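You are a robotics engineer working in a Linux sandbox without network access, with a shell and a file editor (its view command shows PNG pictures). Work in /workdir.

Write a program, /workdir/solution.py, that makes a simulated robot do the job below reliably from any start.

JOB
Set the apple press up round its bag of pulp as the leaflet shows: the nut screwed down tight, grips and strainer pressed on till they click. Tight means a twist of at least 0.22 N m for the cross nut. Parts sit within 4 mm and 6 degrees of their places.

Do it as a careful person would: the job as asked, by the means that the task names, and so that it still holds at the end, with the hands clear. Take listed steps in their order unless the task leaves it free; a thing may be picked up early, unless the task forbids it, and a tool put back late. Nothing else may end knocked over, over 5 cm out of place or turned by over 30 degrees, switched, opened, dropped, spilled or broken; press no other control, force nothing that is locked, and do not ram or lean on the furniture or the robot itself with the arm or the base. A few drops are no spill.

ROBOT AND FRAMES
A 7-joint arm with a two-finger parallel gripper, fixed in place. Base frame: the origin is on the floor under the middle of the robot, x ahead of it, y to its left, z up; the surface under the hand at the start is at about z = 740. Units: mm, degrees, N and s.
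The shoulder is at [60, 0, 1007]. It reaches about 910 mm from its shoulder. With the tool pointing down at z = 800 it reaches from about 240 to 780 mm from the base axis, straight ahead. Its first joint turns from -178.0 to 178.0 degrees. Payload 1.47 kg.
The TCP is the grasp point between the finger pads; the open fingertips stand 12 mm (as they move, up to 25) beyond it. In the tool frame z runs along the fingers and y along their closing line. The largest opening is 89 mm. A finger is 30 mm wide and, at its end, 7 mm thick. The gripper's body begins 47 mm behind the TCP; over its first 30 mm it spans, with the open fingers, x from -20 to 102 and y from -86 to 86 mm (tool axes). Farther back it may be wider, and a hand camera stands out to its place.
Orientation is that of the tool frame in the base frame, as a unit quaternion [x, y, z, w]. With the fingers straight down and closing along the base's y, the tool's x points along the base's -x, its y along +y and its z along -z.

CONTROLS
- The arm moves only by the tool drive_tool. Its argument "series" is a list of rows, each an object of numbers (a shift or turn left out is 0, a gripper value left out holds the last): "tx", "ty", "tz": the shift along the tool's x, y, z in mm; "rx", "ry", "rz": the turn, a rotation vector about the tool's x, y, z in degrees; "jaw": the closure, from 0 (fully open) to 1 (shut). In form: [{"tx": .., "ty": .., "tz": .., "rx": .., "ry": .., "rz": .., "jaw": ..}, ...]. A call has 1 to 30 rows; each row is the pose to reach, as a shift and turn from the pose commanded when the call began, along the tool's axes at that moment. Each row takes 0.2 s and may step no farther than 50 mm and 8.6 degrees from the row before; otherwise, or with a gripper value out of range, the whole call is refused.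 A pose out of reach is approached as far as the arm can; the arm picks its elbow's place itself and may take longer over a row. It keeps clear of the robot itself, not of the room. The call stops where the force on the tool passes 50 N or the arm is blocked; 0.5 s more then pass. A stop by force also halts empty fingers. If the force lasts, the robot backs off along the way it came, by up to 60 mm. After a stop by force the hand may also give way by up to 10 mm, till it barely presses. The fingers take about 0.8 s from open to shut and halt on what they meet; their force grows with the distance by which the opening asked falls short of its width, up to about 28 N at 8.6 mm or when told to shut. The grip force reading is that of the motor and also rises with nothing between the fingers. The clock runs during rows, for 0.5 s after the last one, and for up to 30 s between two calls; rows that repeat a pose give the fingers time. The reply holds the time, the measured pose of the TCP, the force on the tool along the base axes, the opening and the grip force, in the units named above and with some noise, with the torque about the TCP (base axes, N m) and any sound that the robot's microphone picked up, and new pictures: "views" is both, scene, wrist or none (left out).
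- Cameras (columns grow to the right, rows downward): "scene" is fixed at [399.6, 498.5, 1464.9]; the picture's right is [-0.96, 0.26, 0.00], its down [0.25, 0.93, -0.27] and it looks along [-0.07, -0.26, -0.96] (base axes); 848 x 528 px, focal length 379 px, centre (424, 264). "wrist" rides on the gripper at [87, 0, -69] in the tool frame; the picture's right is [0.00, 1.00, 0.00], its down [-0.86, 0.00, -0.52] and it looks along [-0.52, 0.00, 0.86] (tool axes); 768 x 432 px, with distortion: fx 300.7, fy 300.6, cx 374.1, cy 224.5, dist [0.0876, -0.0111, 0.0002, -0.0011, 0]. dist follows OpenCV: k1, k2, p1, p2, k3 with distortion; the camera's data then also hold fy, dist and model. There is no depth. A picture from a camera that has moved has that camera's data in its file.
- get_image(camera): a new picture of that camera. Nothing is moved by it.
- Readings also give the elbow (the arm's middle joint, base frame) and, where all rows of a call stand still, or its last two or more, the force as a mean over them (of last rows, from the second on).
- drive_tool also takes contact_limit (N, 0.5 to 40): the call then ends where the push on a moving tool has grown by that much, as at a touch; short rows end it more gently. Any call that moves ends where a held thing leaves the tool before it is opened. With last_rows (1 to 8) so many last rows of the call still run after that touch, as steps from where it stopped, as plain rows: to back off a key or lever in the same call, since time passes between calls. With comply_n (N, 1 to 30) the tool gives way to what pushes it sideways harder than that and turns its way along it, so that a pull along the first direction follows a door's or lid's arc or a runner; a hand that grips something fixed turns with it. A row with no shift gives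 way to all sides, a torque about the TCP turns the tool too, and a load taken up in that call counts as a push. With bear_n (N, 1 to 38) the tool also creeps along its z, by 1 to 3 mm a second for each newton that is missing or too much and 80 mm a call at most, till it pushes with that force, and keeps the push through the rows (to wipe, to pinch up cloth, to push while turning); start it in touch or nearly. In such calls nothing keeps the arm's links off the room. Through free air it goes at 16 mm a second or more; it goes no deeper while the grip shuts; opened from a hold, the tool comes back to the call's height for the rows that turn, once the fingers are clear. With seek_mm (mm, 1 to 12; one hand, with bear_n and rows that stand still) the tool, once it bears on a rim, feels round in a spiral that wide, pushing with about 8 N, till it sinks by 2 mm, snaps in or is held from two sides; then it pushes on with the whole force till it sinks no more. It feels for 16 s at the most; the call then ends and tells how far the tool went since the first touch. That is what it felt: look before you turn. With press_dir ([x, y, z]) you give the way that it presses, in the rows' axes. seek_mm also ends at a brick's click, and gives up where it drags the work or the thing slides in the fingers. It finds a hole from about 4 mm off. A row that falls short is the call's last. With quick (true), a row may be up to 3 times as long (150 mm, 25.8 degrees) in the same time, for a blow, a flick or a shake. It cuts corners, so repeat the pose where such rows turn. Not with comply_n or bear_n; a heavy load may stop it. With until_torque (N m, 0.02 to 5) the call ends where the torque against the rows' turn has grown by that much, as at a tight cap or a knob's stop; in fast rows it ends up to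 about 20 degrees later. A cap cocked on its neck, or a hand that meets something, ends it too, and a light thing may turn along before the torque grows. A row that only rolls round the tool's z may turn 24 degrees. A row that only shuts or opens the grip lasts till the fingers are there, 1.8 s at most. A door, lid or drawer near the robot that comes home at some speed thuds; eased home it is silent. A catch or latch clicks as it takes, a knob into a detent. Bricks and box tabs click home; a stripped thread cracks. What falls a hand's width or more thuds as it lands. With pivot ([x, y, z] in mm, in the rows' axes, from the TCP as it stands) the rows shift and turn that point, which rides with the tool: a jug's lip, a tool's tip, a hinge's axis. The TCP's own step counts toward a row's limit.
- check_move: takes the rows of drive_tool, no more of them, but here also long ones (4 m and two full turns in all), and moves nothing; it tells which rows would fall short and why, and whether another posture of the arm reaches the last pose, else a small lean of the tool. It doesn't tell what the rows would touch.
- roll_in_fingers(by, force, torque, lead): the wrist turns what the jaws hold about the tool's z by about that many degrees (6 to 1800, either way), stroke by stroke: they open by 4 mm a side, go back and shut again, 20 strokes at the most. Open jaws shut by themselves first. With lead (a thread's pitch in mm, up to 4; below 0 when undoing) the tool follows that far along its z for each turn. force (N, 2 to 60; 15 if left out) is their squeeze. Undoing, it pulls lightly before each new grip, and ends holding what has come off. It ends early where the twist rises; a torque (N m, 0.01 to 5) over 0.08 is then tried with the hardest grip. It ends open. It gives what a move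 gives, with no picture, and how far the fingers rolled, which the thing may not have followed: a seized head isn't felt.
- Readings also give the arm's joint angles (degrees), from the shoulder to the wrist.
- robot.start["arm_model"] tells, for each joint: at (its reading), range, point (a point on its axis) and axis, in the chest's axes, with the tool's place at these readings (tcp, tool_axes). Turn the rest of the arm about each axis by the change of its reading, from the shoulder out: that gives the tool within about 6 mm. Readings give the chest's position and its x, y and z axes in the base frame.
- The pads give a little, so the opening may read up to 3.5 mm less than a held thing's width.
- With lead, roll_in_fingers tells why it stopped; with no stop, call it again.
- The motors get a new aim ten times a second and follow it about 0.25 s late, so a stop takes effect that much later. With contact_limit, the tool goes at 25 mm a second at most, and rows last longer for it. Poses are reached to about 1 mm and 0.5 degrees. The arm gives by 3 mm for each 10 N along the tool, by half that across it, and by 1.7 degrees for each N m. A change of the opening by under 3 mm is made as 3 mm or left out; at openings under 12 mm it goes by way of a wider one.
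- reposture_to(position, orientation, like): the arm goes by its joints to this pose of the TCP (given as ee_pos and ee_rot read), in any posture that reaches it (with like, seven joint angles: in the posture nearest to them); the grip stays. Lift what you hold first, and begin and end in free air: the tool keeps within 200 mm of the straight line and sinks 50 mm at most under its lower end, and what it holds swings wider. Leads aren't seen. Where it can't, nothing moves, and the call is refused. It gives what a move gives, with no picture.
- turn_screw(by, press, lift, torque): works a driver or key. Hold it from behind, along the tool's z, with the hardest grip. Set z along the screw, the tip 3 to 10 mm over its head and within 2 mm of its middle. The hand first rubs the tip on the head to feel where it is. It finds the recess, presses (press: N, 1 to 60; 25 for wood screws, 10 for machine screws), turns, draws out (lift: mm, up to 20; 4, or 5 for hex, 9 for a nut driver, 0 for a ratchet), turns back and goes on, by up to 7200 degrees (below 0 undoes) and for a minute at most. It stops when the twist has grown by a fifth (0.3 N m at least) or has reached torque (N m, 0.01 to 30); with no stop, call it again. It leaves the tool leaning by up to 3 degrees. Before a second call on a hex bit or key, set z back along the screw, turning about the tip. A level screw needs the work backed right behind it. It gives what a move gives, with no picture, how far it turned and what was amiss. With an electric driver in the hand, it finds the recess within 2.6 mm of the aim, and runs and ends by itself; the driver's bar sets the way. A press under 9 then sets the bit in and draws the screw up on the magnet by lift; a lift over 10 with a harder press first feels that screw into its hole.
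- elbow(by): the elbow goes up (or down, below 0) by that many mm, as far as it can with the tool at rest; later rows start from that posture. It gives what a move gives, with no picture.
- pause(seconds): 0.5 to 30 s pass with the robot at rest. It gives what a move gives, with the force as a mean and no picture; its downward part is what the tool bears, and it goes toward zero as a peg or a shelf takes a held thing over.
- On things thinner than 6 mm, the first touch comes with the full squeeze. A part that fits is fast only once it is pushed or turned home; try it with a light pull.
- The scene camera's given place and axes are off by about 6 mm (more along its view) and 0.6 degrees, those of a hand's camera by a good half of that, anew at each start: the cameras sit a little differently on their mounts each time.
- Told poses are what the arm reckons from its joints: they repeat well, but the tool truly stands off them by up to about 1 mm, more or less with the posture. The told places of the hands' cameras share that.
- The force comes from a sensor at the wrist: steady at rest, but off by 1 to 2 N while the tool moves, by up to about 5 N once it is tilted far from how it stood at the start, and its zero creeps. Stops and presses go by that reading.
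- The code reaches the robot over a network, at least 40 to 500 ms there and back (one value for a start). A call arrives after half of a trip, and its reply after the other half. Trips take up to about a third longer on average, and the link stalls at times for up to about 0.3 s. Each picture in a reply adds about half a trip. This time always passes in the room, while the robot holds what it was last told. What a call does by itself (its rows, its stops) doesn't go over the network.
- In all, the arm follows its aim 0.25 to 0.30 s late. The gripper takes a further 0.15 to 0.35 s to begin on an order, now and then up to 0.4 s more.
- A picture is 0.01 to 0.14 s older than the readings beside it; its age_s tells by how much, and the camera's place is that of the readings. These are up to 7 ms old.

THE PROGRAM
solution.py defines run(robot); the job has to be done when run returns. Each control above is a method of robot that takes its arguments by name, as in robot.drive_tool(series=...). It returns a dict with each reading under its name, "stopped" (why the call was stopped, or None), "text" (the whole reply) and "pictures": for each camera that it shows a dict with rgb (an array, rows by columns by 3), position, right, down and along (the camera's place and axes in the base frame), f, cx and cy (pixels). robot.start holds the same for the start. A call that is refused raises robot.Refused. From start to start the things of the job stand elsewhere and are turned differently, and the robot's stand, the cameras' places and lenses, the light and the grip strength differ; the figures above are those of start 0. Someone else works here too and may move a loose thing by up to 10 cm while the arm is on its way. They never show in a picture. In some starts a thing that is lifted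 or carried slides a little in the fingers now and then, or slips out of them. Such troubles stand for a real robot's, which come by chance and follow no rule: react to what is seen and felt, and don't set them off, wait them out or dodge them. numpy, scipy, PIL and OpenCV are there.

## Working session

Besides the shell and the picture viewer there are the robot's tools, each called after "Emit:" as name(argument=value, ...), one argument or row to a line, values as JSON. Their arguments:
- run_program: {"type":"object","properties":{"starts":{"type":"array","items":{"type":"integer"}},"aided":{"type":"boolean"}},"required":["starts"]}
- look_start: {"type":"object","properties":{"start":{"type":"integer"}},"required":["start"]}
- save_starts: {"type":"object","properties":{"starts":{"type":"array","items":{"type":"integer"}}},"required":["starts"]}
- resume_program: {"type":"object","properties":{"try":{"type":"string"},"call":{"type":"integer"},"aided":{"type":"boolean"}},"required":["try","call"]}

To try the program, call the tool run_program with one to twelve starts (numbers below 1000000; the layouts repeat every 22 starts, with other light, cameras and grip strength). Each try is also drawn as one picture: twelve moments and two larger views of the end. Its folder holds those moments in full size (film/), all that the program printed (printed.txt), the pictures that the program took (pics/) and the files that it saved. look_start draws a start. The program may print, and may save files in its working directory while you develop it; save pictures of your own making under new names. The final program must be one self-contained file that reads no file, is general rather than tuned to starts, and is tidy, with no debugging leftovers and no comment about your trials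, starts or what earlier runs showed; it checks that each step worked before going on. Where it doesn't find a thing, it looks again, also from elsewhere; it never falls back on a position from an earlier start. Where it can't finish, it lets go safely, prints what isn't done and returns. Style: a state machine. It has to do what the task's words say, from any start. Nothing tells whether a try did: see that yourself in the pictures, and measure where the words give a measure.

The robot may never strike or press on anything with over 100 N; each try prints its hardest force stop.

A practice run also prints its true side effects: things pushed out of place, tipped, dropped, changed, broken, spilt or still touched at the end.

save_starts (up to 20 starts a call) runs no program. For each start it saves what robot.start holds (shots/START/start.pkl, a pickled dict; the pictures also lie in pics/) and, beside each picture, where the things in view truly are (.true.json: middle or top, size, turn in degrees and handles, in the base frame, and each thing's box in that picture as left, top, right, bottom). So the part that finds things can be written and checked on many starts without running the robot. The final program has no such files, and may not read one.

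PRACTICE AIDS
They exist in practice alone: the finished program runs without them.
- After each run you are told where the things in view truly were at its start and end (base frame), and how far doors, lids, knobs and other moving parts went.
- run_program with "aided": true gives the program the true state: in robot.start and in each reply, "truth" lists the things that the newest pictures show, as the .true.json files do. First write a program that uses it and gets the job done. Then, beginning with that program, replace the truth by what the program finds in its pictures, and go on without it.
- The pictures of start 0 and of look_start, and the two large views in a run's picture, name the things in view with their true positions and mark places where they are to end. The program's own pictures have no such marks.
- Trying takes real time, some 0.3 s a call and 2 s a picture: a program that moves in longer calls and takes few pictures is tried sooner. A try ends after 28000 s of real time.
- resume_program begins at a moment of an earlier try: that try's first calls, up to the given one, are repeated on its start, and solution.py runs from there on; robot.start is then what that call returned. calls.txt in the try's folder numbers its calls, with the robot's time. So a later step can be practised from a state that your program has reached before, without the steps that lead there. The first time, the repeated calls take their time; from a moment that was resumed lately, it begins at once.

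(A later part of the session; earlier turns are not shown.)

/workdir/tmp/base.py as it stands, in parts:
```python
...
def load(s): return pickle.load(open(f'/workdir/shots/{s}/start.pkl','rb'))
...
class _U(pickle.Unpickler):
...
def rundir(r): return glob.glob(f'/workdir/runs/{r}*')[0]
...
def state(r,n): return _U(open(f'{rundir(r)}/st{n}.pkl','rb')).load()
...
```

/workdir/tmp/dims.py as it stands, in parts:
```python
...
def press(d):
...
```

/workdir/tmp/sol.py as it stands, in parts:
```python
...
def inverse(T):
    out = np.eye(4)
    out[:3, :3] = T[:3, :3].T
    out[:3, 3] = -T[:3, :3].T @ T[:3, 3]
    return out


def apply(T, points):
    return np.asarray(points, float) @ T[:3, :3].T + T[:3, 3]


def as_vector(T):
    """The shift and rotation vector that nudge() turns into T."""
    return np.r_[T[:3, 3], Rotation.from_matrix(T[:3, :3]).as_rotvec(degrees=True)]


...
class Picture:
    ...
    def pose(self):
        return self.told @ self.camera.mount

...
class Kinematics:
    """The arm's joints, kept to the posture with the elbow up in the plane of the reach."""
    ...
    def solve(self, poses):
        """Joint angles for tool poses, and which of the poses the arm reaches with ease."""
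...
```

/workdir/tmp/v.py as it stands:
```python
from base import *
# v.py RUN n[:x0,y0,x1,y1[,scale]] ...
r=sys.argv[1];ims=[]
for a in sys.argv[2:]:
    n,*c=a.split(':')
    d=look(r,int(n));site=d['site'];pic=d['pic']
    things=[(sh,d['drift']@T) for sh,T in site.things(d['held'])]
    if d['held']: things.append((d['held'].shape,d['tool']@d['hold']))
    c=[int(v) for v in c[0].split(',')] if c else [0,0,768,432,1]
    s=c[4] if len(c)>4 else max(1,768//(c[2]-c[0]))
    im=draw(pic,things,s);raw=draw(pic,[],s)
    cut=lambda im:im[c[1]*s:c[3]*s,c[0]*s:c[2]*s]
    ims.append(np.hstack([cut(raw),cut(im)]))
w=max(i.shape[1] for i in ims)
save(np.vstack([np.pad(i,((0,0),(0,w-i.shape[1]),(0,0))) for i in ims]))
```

```bash
cd /workdir && ./lg 035_start115 970 1045 700; cat src/e_arm.py
```

```text
grasp #970: | grasp 27.10 27.60 [-0.19 0.11 -0.06 0.31 -0.22 0.20] [0.00 -0.10 0.20]
lift #975: | lifted 27.10 [0.00 -0.10 -0.50] [0.02 0.01 0.02] | look 978 | hold 0.71 0 [-0.44 0.08 0.50 -0.07 -0.65 -0.01]
carry #978: | INJECT strainer far=47 at [451.3 432.0 819.3] press [-83.8 434.1 80.4] | TROUBLE it left the fingers
search #985: | look 989 | look 993 | look 997 | look 1001 | hunt strainer [449.1 432.4 758.9] [260. 533. 752.] [-0.97 -0.02 -0.22] [ 6.62  0.45 92.34  0.16 -4.1   0.  ] [265. 534. 753.] [-1.  0.  0.] [ 5.34  0.42 88.13  0.12  0.03  0.02] | look 1005 | look 1009 | look 1013 | look 1017 | hunt strainer [260.3 533.2 758.9] [274. 527. 760.] [-0.15 -0.43 -0.89] [ 85.45   0.61 333.3    0.5   -1.2    0.  ] [274. 528. 760.] [-0.04 -0.47 -0.88] [ 70.74   0.57 311.55   0.51  -0.73   0.  ] | searched [] | ADOPT strainer [273.7 526.6 759.6] up [-0.15 -0.43 -0.89] tilt 153 TRUE [274.0, 527.0, 761.0] tilt 149 z [733.0, 788.0]
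plan #1017: | plan strainer drag it 0 [273.7 526.6 759.6] [-1.7 -6.3 0.0] [0.44 0.89]
approach #1017: | STOP drive_tool: stopped in row 2: the force on the tool passed its limit at 68 N (the readings are from after the stop) | TROUBLE the arm was stopped on its way
recover #1020: | STOP pause: the force on the tool passed its limit at 50 N (the readings are from after the stop)
search #1023: | look 1026 | look 1030 | look 1034 | look 1038 | hunt strainer [273.7 526.6 758.9] [274. 527. 760.] [-0.16 -0.41 -0.9 ] [ 96.16   0.63 344.06   0.51  -0.96   0.  ] [274. 527. 760.] [-0.01 -0.44 -0.9 ] [ 94.36   0.62 340.18   0.51  -0.95   0.  ] | searched [] | ADOPT strainer [273.9 527.0 759.9] up [-0.16 -0.41 -0.90] tilt 154 TRUE [274.0, 527.0, 761.0] tilt 149 z [733.0, 788.0]
plan #1038: | plan strainer drag it 0 [273.9 527.0 759.9] [-1.7 -6.3 -0.0] [0.44 0.90]
approach #1038: | STOP drive_tool: stopped in row 2: the force on the tool passed its limit at 62 N (the readings are from after the stop) | TROUBLE the arm was stopped on its way
search #1044: | look 1047 | look 1051 | look 1055 | look 1059 | hunt strainer [273.9 527.0 758.9] [274. 527. 759.] [-0.27 -0.36 -0.89] [ 94.79   0.63 343.13   0.5   -1.42   0.  ] [274. 527. 759.] [-0.37 -0.27 -0.89] [ 94.46   0.63 343.13   0.5   -1.4    0.  ] | searched [] | ADOPT strainer [273.6 527.2 759.4] up [-0.27 -0.36 -0.89] tilt 153 TRUE [274.0, 527.0, 761.0] tilt 149 z [733.0, 788.0]


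# ---------------------------------------------------------------- the arm

def tool_down(heading, pitch=0.0):
    """The fingers down, the hand camera looking toward the heading; a pitch lifts the camera over them."""
    return turn(z=heading) @ turn(y=pitch + 180)


CAMERA_AT, CAMERA_VIEW = np.array([87.0, 0.0, -69.0]), np.array([-0.5175, 0.0, 0.8557])


def viewpoint(target, heading, pitch, distance, roll=0.0):
    """The tool pose from which the hand camera looks at the target; a roll turns it about the line of sight."""
    return shift(*target) @ tool_down(heading, pitch) @ turn(*roll * CAMERA_VIEW) @ shift(*-(CAMERA_AT + distance * CAMERA_VIEW))


class Kinematics:
    """The arm's joints, kept to the posture with the elbow up in the plane of the reach."""
    MOVING = [0, 1, 3, 4, 5, 6]
    MAST, MAST_ROOM = np.array([-110.0, 160.0]), [120] * 5 + [142] * 3

    def __init__(self, start):
        model, chest = start["arm_model"], shift(*start["chest position"])
        chest[:3, :3] = np.transpose(start["chest axes"])
        self.at, self.range = np.array(model["at"]), np.array(model["range"])
        self.points = apply(chest, model["point"])
        self.axes = unit(np.array(model["axis"]) @ chest[:3, :3].T)
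        tool = shift(*model["tcp"])
        tool[:3, :3] = Rotation.from_matrix(np.transpose(model["tool_axes"])).as_matrix()
        self.tool, self.shoulder = chest @ tool, self.points[1]
        self.crosses = [np.cross(np.eye(3), axis) for axis in self.axes]

    def forward(self, joints):
        """For rows of joint angles: the tool's poses and the joints' points and axes."""
        angles = np.radians(np.atleast_2d(joints) - self.at)
        R, p = np.tile(np.eye(3), (len(angles), 1, 1)), np.zeros((len(angles), 3))
        points, axes = [], []
        for angle, point, axis, K in zip(angles.T, self.points, self.axes, self.crosses):
            points.append(R @ point + p)
            axes.append(R @ axis)
            R = R @ (np.eye(3) + np.sin(angle)[:, None, None] * K + (1 - np.cos(angle))[:, None, None] * (K @ K))
            p = points[-1] - R @ point
        poses = np.tile(np.eye(4), (len(angles), 1, 1))
        poses[:, :3, :3], poses[:, :3, 3] = R, p
        return poses @ self.tool, np.stack(points, 1), np.stack(axes, 1)

    def solve(self, poses):
        """Joint angles for tool poses, and which of the poses the arm reaches with ease."""
        poses = np.reshape(poses, (-1, 4, 4))
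        wrists = poses[:, :3, 3] - 247 * poses[:, :3, 2] - self.shoulder
        joints = np.tile([0.0, 15.0, 0.0, 85.0, 0.0, 75.0, 0.0], (len(poses), 1))
        joints[:, 0] = bearing(wrists.T)
        joints[:, 6] = joints[:, 0] + 270 - bearing(poses[:, :3, 1].T)
        unsolved = np.ones(len(poses), bool)
        for busy in batches(np.flatnonzero(length(wrists) < 760)):
            for _ in range(22):
                step, unsolved[busy] = self.step_toward(poses[busy], joints[busy])
                joints[np.ix_(busy, self.MOVING)] += step / np.maximum(1, np.abs(step).max(1, keepdims=True) / 20)
                joints[busy, 3], busy = np.maximum(joints[busy, 3], 22), busy[unsolved[busy]]
                if not len(busy):
                    break
        joints[:, [0, 4, 6]] = wrap(joints[:, [0, 4, 6]])
        inside = ((joints > self.range[:, 0] + 4) & (joints < self.range[:, 1] - 4)).all(1)
        points = self.forward(joints)[1]
        chain = np.array([*np.linspace(points[:, 3], points[:, 5], 6), points[:, 6], poses[:, :3, 3]])
        inside &= (length(chain[..., :2] - self.MAST).T > self.MAST_ROOM).all(1)
        return joints, inside & ~unsolved & (joints[:, [1, 3, 5]] > [-65, 26, -40]).all(1)

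    def step_toward(self, poses, joints):
        """The change of the moving joints that brings the tool nearer to the poses, and which it still misses."""
        reached, points, axes = self.forward(joints)
        twist = Rotation.from_matrix(poses[:, :3, :3] @ reached[:, :3, :3].transpose(0, 2, 1)).as_rotvec()
        error = np.c_[poses[:, :3, 3] - reached[:, :3, 3], 300 * twist]
        slopes = np.concatenate([np.cross(axes, reached[:, None, :3, 3] - points), 300 * axes], 2)[:, self.MOVING]
        normal = slopes @ slopes.transpose(0, 2, 1) + 30 * np.eye(6)
        return np.degrees(np.linalg.solve(normal, slopes @ error[:, :, None])[:, :, 0]), length(error) > 0.5

    def can_follow(self, poses):
        """Whether the arm reaches all the poses of a short way in one posture."""
        joints, reached = self.solve(poses)
        return reached.all() and np.ptp(joints, axis=0).max() < 150

    def strain(self, joints):
        """A cost that grows toward the joints' ends, a stretched arm and a straight wrist."""
        room = np.minimum(joints - self.range[:, 0], self.range[:, 1] - joints).min(-1)
        return (np.clip(1 - room / 30, 0, 1) + np.clip((40 - joints[..., 3]) / 18, 0, 1)
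                + np.clip((35 - joints[..., 5]) / 20, 0, 1.5) + np.abs(joints[..., 6]) / 400)

    def links(self, joints):
        """Balls that hold the arm from its elbow to its wrist: their centres and radii."""
        _, points, axes = self.forward(joints)
        elbow, wrist, last = points[0, 3], points[0, 5], points[0, 6]
        forearm = [wrist - axes[0, 4] * back for back in (0, 55, 110, 165, 220, 280)]
        return np.array([elbow, *forearm, last - 70 * axes[0, 6], (wrist + last) / 2]), \
            np.array([85, 62, 58, 55, 55, 60, 70, 42, 50])


class Arm:
    """Drives the tool to poses of the base frame and keeps the latest readings."""
    ROW_KEYS = ("tx", "ty", "tz", "rx", "ry", "rz")

    def __init__(self, robot):
        self.robot, self.kinematics, self.camera = robot, Kinematics(robot.start), Camera()
        self.heard = ""
        self.note(robot.start)
        self.aim = self.pose
        self.camera_at = inverse(self.pose) @ Picture(robot.start["pictures"]["wrist"], self.camera).told

    def note(self, reply):
        self.stopped = reply.get("stopped") or ("out of reach" if "out of reach" in reply.get("text", "") else None)
        self.heard += str(reply.get("heard", ""))
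        self.pose = shift(*reply["ee_pos"])
        self.pose[:3, :3] = Rotation.from_quat(reply["ee_rot"]).as_matrix()
        self.joints = np.array(reply["joint angles"], float)
        self.force, self.torque = np.array(reply["wrist_force"]), np.array(reply["torque"])
        self.opening = reply["width"]

    def drive(self, poses, opening=None, **options):
        """Goes through the poses, one a row.  True if it got to the last."""
        for part in batches(poses, 30):
            rows = [dict(zip(self.ROW_KEYS, map(float, as_vector(inverse(self.aim) @ pose)))) for pose in part]
            if opening is not None:
                rows[0]["jaw"] = float(np.clip(1 - opening / MAX_OPENING, 0, 1))
            self.note(self.robot.drive_tool(series=rows, **options))
            if self.stopped:
                self.aim = nearest_on([self.aim, *part], self.pose[:3, 3]) if "row's line" in self.stopped else self.pose
                return False
            self.aim = part[-1]
        return True

    def line(self, goal, step=30.0, start=None):
        """Rows from the commanded pose, or another start, straight to the goal."""
        start = self.aim if start is None else start
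        change = as_vector(inverse(start) @ goal)
        count = int(np.ceil(max(length(change[:3]) / step, length(change[3:]) / 6, 1)))
        return [blend(start, goal, k / count) for k in range(1, count + 1)]

    def move(self, goal, step=30.0, **options):
        return self.drive(self.line(goal, step), **options)

    def settle(self, goal, within=0.4):
        """A move in free air that is repeated till the measured pose is at the goal."""
        self.drive(self.line(goal, 15) + [goal])
        for _ in range(2):
            miss = as_vector(inverse(goal) @ self.pose)
            if self.stopped or length(miss[:3]) < within and length(miss[3:]) < within:
                break
            self.aim = blend(self.aim, self.pose, 0.8)
            self.drive(self.line(goal) + [goal])

    def bear(self, poses, force, **options):
        """Goes through the poses while pressing straight down with a force."""
        if len(poses):
            self.drive(poses, bear_n=force, press_dir=(-self.aim[2, :3]).tolist(), **options)
            self.aim = self.pose

    def set_opening(self, opening):
        self.drive([self.aim], opening)

    def rest(self, seconds=0.5):
        self.note(self.robot.pause(seconds=seconds))

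    def reposture(self, goal, joints):
        """Goes to a pose by the joints.  False if the robot finds no way."""
        try:
            self.note(self.robot.reposture_to(position=goal[:3, 3].tolist(), like=[float(j) for j in joints],
                                              orientation=Rotation.from_matrix(goal[:3, :3]).as_quat().tolist()))
        except self.robot.Refused:
            return False
        self.aim = self.pose
        return True

    def joints_to(self, goal):
        """The joint angles with the elbow up at the commanded pose and at a goal."""
        (first, last), _ = self.kinematics.solve([self.aim, goal])
        first[6] = self.joints[6] + wrap(first[6] - self.joints[6])
        return first, last

    def swing(self, goal):
        """Goes to a pose high over the bench, in legs, and ends with the elbow up."""
        first, last = self.joints_to(goal)
        legs = np.linspace(first, last, 2 + int(abs(last[0] - first[0]) / 75))
        for begin, end in zip(legs, legs[1:]):
            way = list(self.kinematics.forward(np.linspace(begin, end, 2 + int(np.abs(end - begin).sum() / 7)))[0])
            if not self.reposture(way[-1], end) and self.move(way[0]) and self.drive(way):
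                self.reposture(way[-1], end)
            self.check_way()
        if np.abs(self.joints - last)[[2, 6]].max() > 40:
            raise Trouble("the arm is in an awkward posture")

    def ascent(self, pose, height, is_clear):
        """Poses that rise from a pose to a height, drawn in or out where the reach asks for it and the way is clear."""
        inward = (self.kinematics.shoulder - pose[:3, 3]) * [1, 1, 0]
        rise = max(height - pose[2, 3], 0)
        rises, pulls = np.r_[np.linspace(0, rise, 2 + int(rise / 45)), rise], np.arange(-240, 401, 20)
        grid = np.array([[shift(*unit(inward) * pull + UP * z) @ pose for pull in pulls] for z in rises])
        joints, reached = self.kinematics.solve(grid)
        cost = np.abs(pulls) + 1e4 * ~reached.reshape(len(rises), -1)
        cost += 1e3 * (joints[:, 3].reshape(cost.shape) < np.minimum(26 + rises / 12, 45)[:, None])
        cost[-1] += 1e3 * (joints[-len(pulls):, 1] < -26)
        way = [pose]
        for poses, order in zip(grid[1:], np.argsort(cost[1:])):
            way.append(next(poses[k] for k in order if pulls[k] == 0 or all(map(is_clear, self.line(poses[k], 10, way[-1])))))
        return way

    def follow(self, poses, opening=None, or_short=False):
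        """Goes through poses in free air; where that will do, only as far as the arm reaches."""
        rows, last = [], self.aim
        for pose in poses:
            if np.abs(pose - last).max() > 0.01:
                rows += self.line(pose, 48, start=last)
            last = pose
        self.drive(rows + [last], opening)
        if not (or_short and self.stopped == "out of reach"):
            self.check_way()

    def check_way(self):
        if self.stopped:
            raise Trouble("it left the fingers" if "left the tool" in self.stopped else "the arm was stopped on its way")

    def travel(self, goal, height, is_clear, opening=None):
        """Goes up to a height, over and down to the goal."""
        if self.aim[2, 3] < height - 10:
            self.follow(self.ascent(self.aim, height, is_clear))
        way = self.ascent(goal, height, is_clear)[::-1]
        self.swing(way[0])
        self.follow(way, opening)

    def look(self):
        """A picture of the hand camera, placed by the reading of the TCP, which the moves go by."""
        reply = self.robot.drive_tool(series=[{"tz": 0.0}], views="wrist")
        self.note(reply)
        picture = Picture(reply["pictures"]["wrist"], self.camera)
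        self.pose[:3, :3] = (picture.told @ inverse(self.camera_at))[:3, :3]
        picture.told = self.pose @ self.camera_at
        picture.fingers = [(finger_shape(self.opening), self.pose)]
        return picture
```

```bash
cd /workdir && sed -n '1018,1022p' runs/035_start115/calls.txt | cut -c1-600; ls runs/035_start115/ | grep -v pkl; cd tmp; cat > t3.py <<'E'
from base import *
r='035_start115'
s=state(r,1020) if 0 else __import__('base')._U(open(f'{rundir(r)}/st1020r.pkl','rb')).load()
site=s['d']['site'];m=s['d']['move'];P=site.press.pose
print(as_vector(P),site.low,site.high)
print('aim',s['aim'].round(2)); print('aim in press',apply(inverse(P),s['aim'][:3,3]))
t=m.part.pose@m.pick;print(t.round(2), [ (p[:3,3]-m.origin[:3,3]).round() for p in m.route][-1])
K=Kinematics(load(115%22)) if os.path.exists(f'/workdir/shots/{115%22}') else None
print(K.solve(s['aim']))
E
OMP_NUM_THREADS=1 python3 t3.py; OMP_NUM_THREADS=1 python3 v.py 035_start115 1009 1017
```

```text
1018 2452.4 s drive_tool
1019 2453.2 s pause
1020 2454.3 s drive_tool
1021 2456.6 s drive_tool
1022 2459.2 s reposture_to
calls.txt
film
film.png
log.txt
pics
printed.txt
solution.py
[535.01  -2.09 738.94   0.     0.    -0.  ] [-295. -601.] [401. 596.]
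aim [[   1.      0.01   -0.    267.8 ]
 [   0.01   -1.      0.05  530.7 ]
 [   0.     -0.05   -1.   1146.4 ]
 [   0.      0.      0.      1.  ]]
aim in press [-267.26  532.77  407.46]
[[  1.    -0.    -0.   270.24]
 [ -0.    -1.    -0.   526.99]
 [ -0.    -0.    -1.   804.77]
 [  0.     0.     0.     1.  ]] [  28. -158.    0.]
(array([[68.14, 21.57,  0.  , 59.55,  1.03, 96.33, 67.93]]), array([ True]))
```

View /workdir/tmp/a.png

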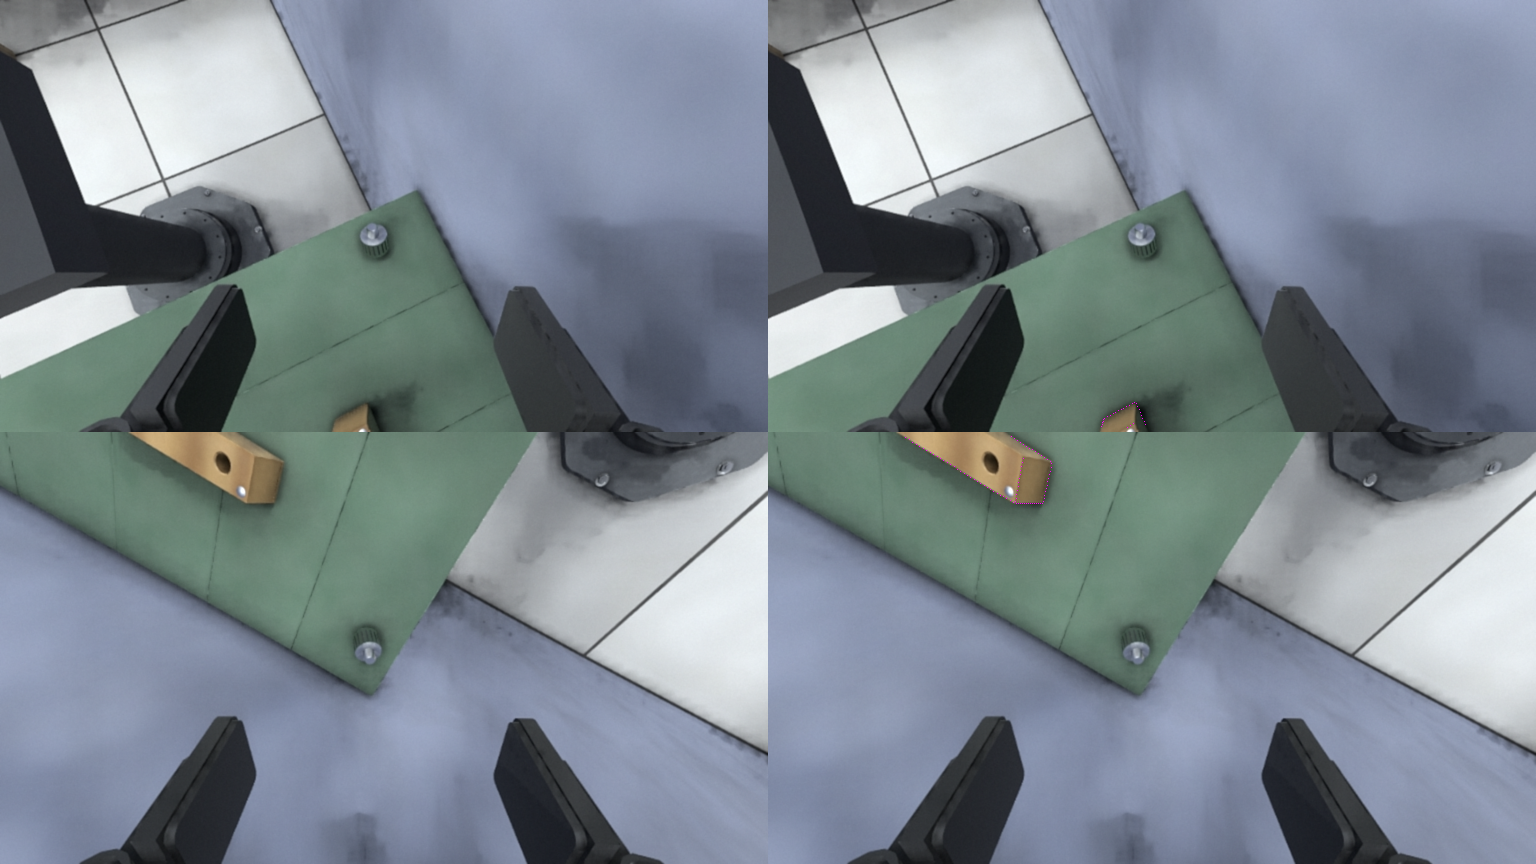

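```bash
cd /workdir; ls; wc -l src/*.py; cat build.sh; cat dev/x.py
```

```text
__pycache__
build.sh
dev
keep
lg
pics
runs
shots
solution.py
src
start0
tmp
   210 src/a_geometry.py
   197 src/b_parts.py
   280 src/c_pictures.py
   417 src/d_finding.py
   238 src/e_arm.py
   433 src/f_planning.py
    86 src/g_steps.py
   662 src/h_job.py
  2523 total
#!/bin/sh
cd /workdir; cat src/[a-z]_*.py "$@" > solution.py; python3 -m py_compile solution.py && wc -l solution.py
DROPS={0:.4,1:.5,2:.3,3:.3,4:.5,5:.5,6:.15,7:.15,8:.15,9:.15,10:.15,11:.15,12:.6,13:.7,14:.4,15:.4,16:.7,17:.7};DRAGS=(7,);LAST=99
```

```bash
cd /workdir; cat src/e_arm.py
```

```text
# ---------------------------------------------------------------- the arm

def tool_down(heading, pitch=0.0):
    """The fingers down, the hand camera looking toward the heading; a pitch lifts the camera over them."""
    return turn(z=heading) @ turn(y=pitch + 180)


CAMERA_AT, CAMERA_VIEW = np.array([87.0, 0.0, -69.0]), np.array([-0.5175, 0.0, 0.8557])


def viewpoint(target, heading, pitch, distance, roll=0.0):
    """The tool pose from which the hand camera looks at the target; a roll turns it about the line of sight."""
    return shift(*target) @ tool_down(heading, pitch) @ turn(*roll * CAMERA_VIEW) @ shift(*-(CAMERA_AT + distance * CAMERA_VIEW))


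class Kinematics:
    """The arm's joints, kept to the posture with the elbow up in the plane of the reach."""
    MOVING = [0, 1, 3, 4, 5, 6]
    MAST, MAST_ROOM = np.array([-110.0, 160.0]), [120] * 5 + [142] * 3

    def __init__(self, start):
        model, chest = start["arm_model"], shift(*start["chest position"])
        chest[:3, :3] = np.transpose(start["chest axes"])
        self.at, self.range = np.array(model["at"]), np.array(model["range"])
        self.points = apply(chest, model["point"])
        self.axes = unit(np.array(model["axis"]) @ chest[:3, :3].T)
        tool = shift(*model["tcp"])
        tool[:3, :3] = Rotation.from_matrix(np.transpose(model["tool_axes"])).as_matrix()
        self.tool, self.shoulder = chest @ tool, self.points[1]
        self.crosses = [np.cross(np.eye(3), axis) for axis in self.axes]

    def forward(self, joints):
        """For rows of joint angles: the tool's poses and the joints' points and axes."""
        angles = np.radians(np.atleast_2d(joints) - self.at)
        R, p = np.tile(np.eye(3), (len(angles), 1, 1)), np.zeros((len(angles), 3))
        points, axes = [], []
        for angle, point, axis, K in zip(angles.T, self.points, self.axes, self.crosses):
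            points.append(R @ point + p)
            axes.append(R @ axis)
            R = R @ (np.eye(3) + np.sin(angle)[:, None, None] * K + (1 - np.cos(angle))[:, None, None] * (K @ K))
            p = points[-1] - R @ point
        poses = np.tile(np.eye(4), (len(angles), 1, 1))
        poses[:, :3, :3], poses[:, :3, 3] = R, p
        return poses @ self.tool, np.stack(points, 1), np.stack(axes, 1)

    def solve(self, poses):
        """Joint angles for tool poses, and which of the poses the arm reaches with ease."""
        poses = np.reshape(poses, (-1, 4, 4))
        wrists = poses[:, :3, 3] - 247 * poses[:, :3, 2] - self.shoulder
        joints = np.tile([0.0, 15.0, 0.0, 85.0, 0.0, 75.0, 0.0], (len(poses), 1))
        joints[:, 0] = bearing(wrists.T)
        joints[:, 6] = joints[:, 0] + 270 - bearing(poses[:, :3, 1].T)
        unsolved = np.ones(len(poses), bool)
        for busy in batches(np.flatnonzero(length(wrists) < 760)):
            for _ in range(22):
                step, unsolved[busy] = self.step_toward(poses[busy], joints[busy])
                joints[np.ix_(busy, self.MOVING)] += step / np.maximum(1, np.abs(step).max(1, keepdims=True) / 20)
                joints[busy, 3], busy = np.maximum(joints[busy, 3], 22), busy[unsolved[busy]]
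                if not len(busy):
                    break
        joints[:, [0, 4, 6]] = wrap(joints[:, [0, 4, 6]])
        inside = ((joints > self.range[:, 0] + 4) & (joints < self.range[:, 1] - 4)).all(1)
        points = self.forward(joints)[1]
        chain = np.array([*np.linspace(points[:, 3], points[:, 5], 6), points[:, 6], poses[:, :3, 3]])
        inside &= (length(chain[..., :2] - self.MAST).T > self.MAST_ROOM).all(1)
        return joints, inside & ~unsolved & (joints[:, [1, 3, 5]] > [-65, 26, -40]).all(1)

    def step_toward(self, poses, joints):
        """The change of the moving joints that brings the tool nearer to the poses, and which it still misses."""
        reached, points, axes = self.forward(joints)
        twist = Rotation.from_matrix(poses[:, :3, :3] @ reached[:, :3, :3].transpose(0, 2, 1)).as_rotvec()
        error = np.c_[poses[:, :3, 3] - reached[:, :3, 3], 300 * twist]
        slopes = np.concatenate([np.cross(axes, reached[:, None, :3, 3] - points), 300 * axes], 2)[:, self.MOVING]
        normal = slopes @ slopes.transpose(0, 2, 1) + 30 * np.eye(6)
        return np.degrees(np.linalg.solve(normal, slopes @ error[:, :, None])[:, :, 0]), length(error) > 0.5

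    def can_follow(self, poses):
        """Whether the arm reaches all the poses of a short way in one posture."""
        joints, reached = self.solve(poses)
        return reached.all() and np.ptp(joints, axis=0).max() < 150

    def strain(self, joints):
        """A cost that grows toward the joints' ends, a stretched arm and a straight wrist."""
        room = np.minimum(joints - self.range[:, 0], self.range[:, 1] - joints).min(-1)
        return (np.clip(1 - room / 30, 0, 1) + np.clip((40 - joints[..., 3]) / 18, 0, 1)
                + np.clip((35 - joints[..., 5]) / 20, 0, 1.5) + np.abs(joints[..., 6]) / 400)

    def links(self, joints):
        """Balls that hold the arm from its elbow to its wrist: their centres and radii."""
        _, points, axes = self.forward(joints)
        elbow, wrist, last = points[0, 3], points[0, 5], points[0, 6]
        forearm = [wrist - axes[0, 4] * back for back in (0, 55, 110, 165, 220, 280)]
        return np.array([elbow, *forearm, last - 70 * axes[0, 6], (wrist + last) / 2]), \
            np.array([85, 62, 58, 55, 55, 60, 70, 42, 50])


class Arm:
    """Drives the tool to poses of the base frame and keeps the latest readings."""
    ROW_KEYS = ("tx", "ty", "tz", "rx", "ry", "rz")

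    def __init__(self, robot):
        self.robot, self.kinematics, self.camera = robot, Kinematics(robot.start), Camera()
        self.heard = ""
        self.note(robot.start)
        self.aim = self.pose
        self.camera_at = inverse(self.pose) @ Picture(robot.start["pictures"]["wrist"], self.camera).told

    def note(self, reply):
        self.stopped = reply.get("stopped") or ("out of reach" if "out of reach" in reply.get("text", "") else None)
        self.heard += str(reply.get("heard", ""))
        self.pose = shift(*reply["ee_pos"])
        self.pose[:3, :3] = Rotation.from_quat(reply["ee_rot"]).as_matrix()
        self.joints = np.array(reply["joint angles"], float)
        self.force, self.torque = np.array(reply["wrist_force"]), np.array(reply["torque"])
        self.opening = reply["width"]

    def drive(self, poses, opening=None, **options):
        """Goes through the poses, one a row.  True if it got to the last."""
        for part in batches(poses, 30):
            rows = [dict(zip(self.ROW_KEYS, map(float, as_vector(inverse(self.aim) @ pose)))) for pose in part]
            if opening is not None:
                rows[0]["jaw"] = float(np.clip(1 - opening / MAX_OPENING, 0, 1))
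            self.note(self.robot.drive_tool(series=rows, **options))
            if self.stopped:
                self.aim = nearest_on([self.aim, *part], self.pose[:3, 3]) if "row's line" in self.stopped else self.pose
                return False
            self.aim = part[-1]
        return True

    def line(self, goal, step=30.0, start=None):
        """Rows from the commanded pose, or another start, straight to the goal."""
        start = self.aim if start is None else start
        change = as_vector(inverse(start) @ goal)
        count = int(np.ceil(max(length(change[:3]) / step, length(change[3:]) / 6, 1)))
        return [blend(start, goal, k / count) for k in range(1, count + 1)]

    def move(self, goal, step=30.0, **options):
        return self.drive(self.line(goal, step), **options)

    def settle(self, goal, within=0.4):
        """A move in free air that is repeated till the measured pose is at the goal."""
        self.drive(self.line(goal, 15) + [goal])
        for _ in range(2):
            miss = as_vector(inverse(goal) @ self.pose)
            if self.stopped or length(miss[:3]) < within and length(miss[3:]) < within:
                break
            self.aim = blend(self.aim, self.pose, 0.8)
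            self.drive(self.line(goal) + [goal])

    def bear(self, poses, force, **options):
        """Goes through the poses while pressing straight down with a force."""
        if len(poses):
            self.drive(poses, bear_n=force, press_dir=(-self.aim[2, :3]).tolist(), **options)
            self.aim = self.pose

    def set_opening(self, opening):
        self.drive([self.aim], opening)

    def rest(self, seconds=0.5):
        self.note(self.robot.pause(seconds=seconds))

    def reposture(self, goal, joints):
        """Goes to a pose by the joints.  False if the robot finds no way."""
        try:
            self.note(self.robot.reposture_to(position=goal[:3, 3].tolist(), like=[float(j) for j in joints],
                                              orientation=Rotation.from_matrix(goal[:3, :3]).as_quat().tolist()))
        except self.robot.Refused:
            return False
        self.aim = self.pose
        return True

    def joints_to(self, goal):
        """The joint angles with the elbow up at the commanded pose and at a goal."""
        (first, last), _ = self.kinematics.solve([self.aim, goal])
        first[6] = self.joints[6] + wrap(first[6] - self.joints[6])
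        return first, last

    def swing(self, goal):
        """Goes to a pose high over the bench, in legs, and ends with the elbow up."""
        first, last = self.joints_to(goal)
        legs = np.linspace(first, last, 2 + int(abs(last[0] - first[0]) / 75))
        for begin, end in zip(legs, legs[1:]):
            way = list(self.kinematics.forward(np.linspace(begin, end, 2 + int(np.abs(end - begin).sum() / 7)))[0])
            if not self.reposture(way[-1], end) and self.move(way[0]) and self.drive(way):
                self.reposture(way[-1], end)
            self.check_way()
        if np.abs(self.joints - last)[[2, 6]].max() > 40:
            raise Trouble("the arm is in an awkward posture")

    def ascent(self, pose, height, is_clear):
        """Poses that rise from a pose to a height, drawn in or out where the reach asks for it and the way is clear."""
        inward = (self.kinematics.shoulder - pose[:3, 3]) * [1, 1, 0]
        rise = max(height - pose[2, 3], 0)
        rises, pulls = np.r_[np.linspace(0, rise, 2 + int(rise / 45)), rise], np.arange(-240, 401, 20)
        grid = np.array([[shift(*unit(inward) * pull + UP * z) @ pose for pull in pulls] for z in rises])
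        joints, reached = self.kinematics.solve(grid)
        cost = np.abs(pulls) + 1e4 * ~reached.reshape(len(rises), -1)
        cost += 1e3 * (joints[:, 3].reshape(cost.shape) < np.minimum(26 + rises / 12, 45)[:, None])
        cost[-1] += 1e3 * (joints[-len(pulls):, 1] < -26)
        way = [pose]
        for poses, order in zip(grid[1:], np.argsort(cost[1:])):
            way.append(next(poses[k] for k in order if pulls[k] == 0 or all(map(is_clear, self.line(poses[k], 10, way[-1])))))
        return way

    def follow(self, poses, opening=None, or_short=False):
        """Goes through poses in free air; where that will do, only as far as the arm reaches."""
        rows, last = [], self.aim
        for pose in poses:
            if np.abs(pose - last).max() > 0.01:
                rows += self.line(pose, 48, start=last)
            last = pose
        self.drive(rows + [last], opening)
        if not (or_short and self.stopped == "out of reach"):
            self.check_way()

    def check_way(self):
        if self.stopped:
            raise Trouble("it left the fingers" if "left the tool" in self.stopped else "the arm was stopped on its way")

    def travel(self, goal, height, is_clear, opening=None):
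        """Goes up to a height, over and down to the goal."""
        if self.aim[2, 3] < height - 10:
            self.follow(self.ascent(self.aim, height, is_clear))
        way = self.ascent(goal, height, is_clear)[::-1]
        self.swing(way[0])
        self.follow(way, opening)

    def look(self):
        """A picture of the hand camera, placed by the reading of the TCP, which the moves go by."""
        reply = self.robot.drive_tool(series=[{"tz": 0.0}], views="wrist")
        self.note(reply)
        picture = Picture(reply["pictures"]["wrist"], self.camera)
        self.pose[:3, :3] = (picture.told @ inverse(self.camera_at))[:3, :3]
        picture.told = self.pose @ self.camera_at
        picture.fingers = [(finger_shape(self.opening), self.pose)]
        return picture
```

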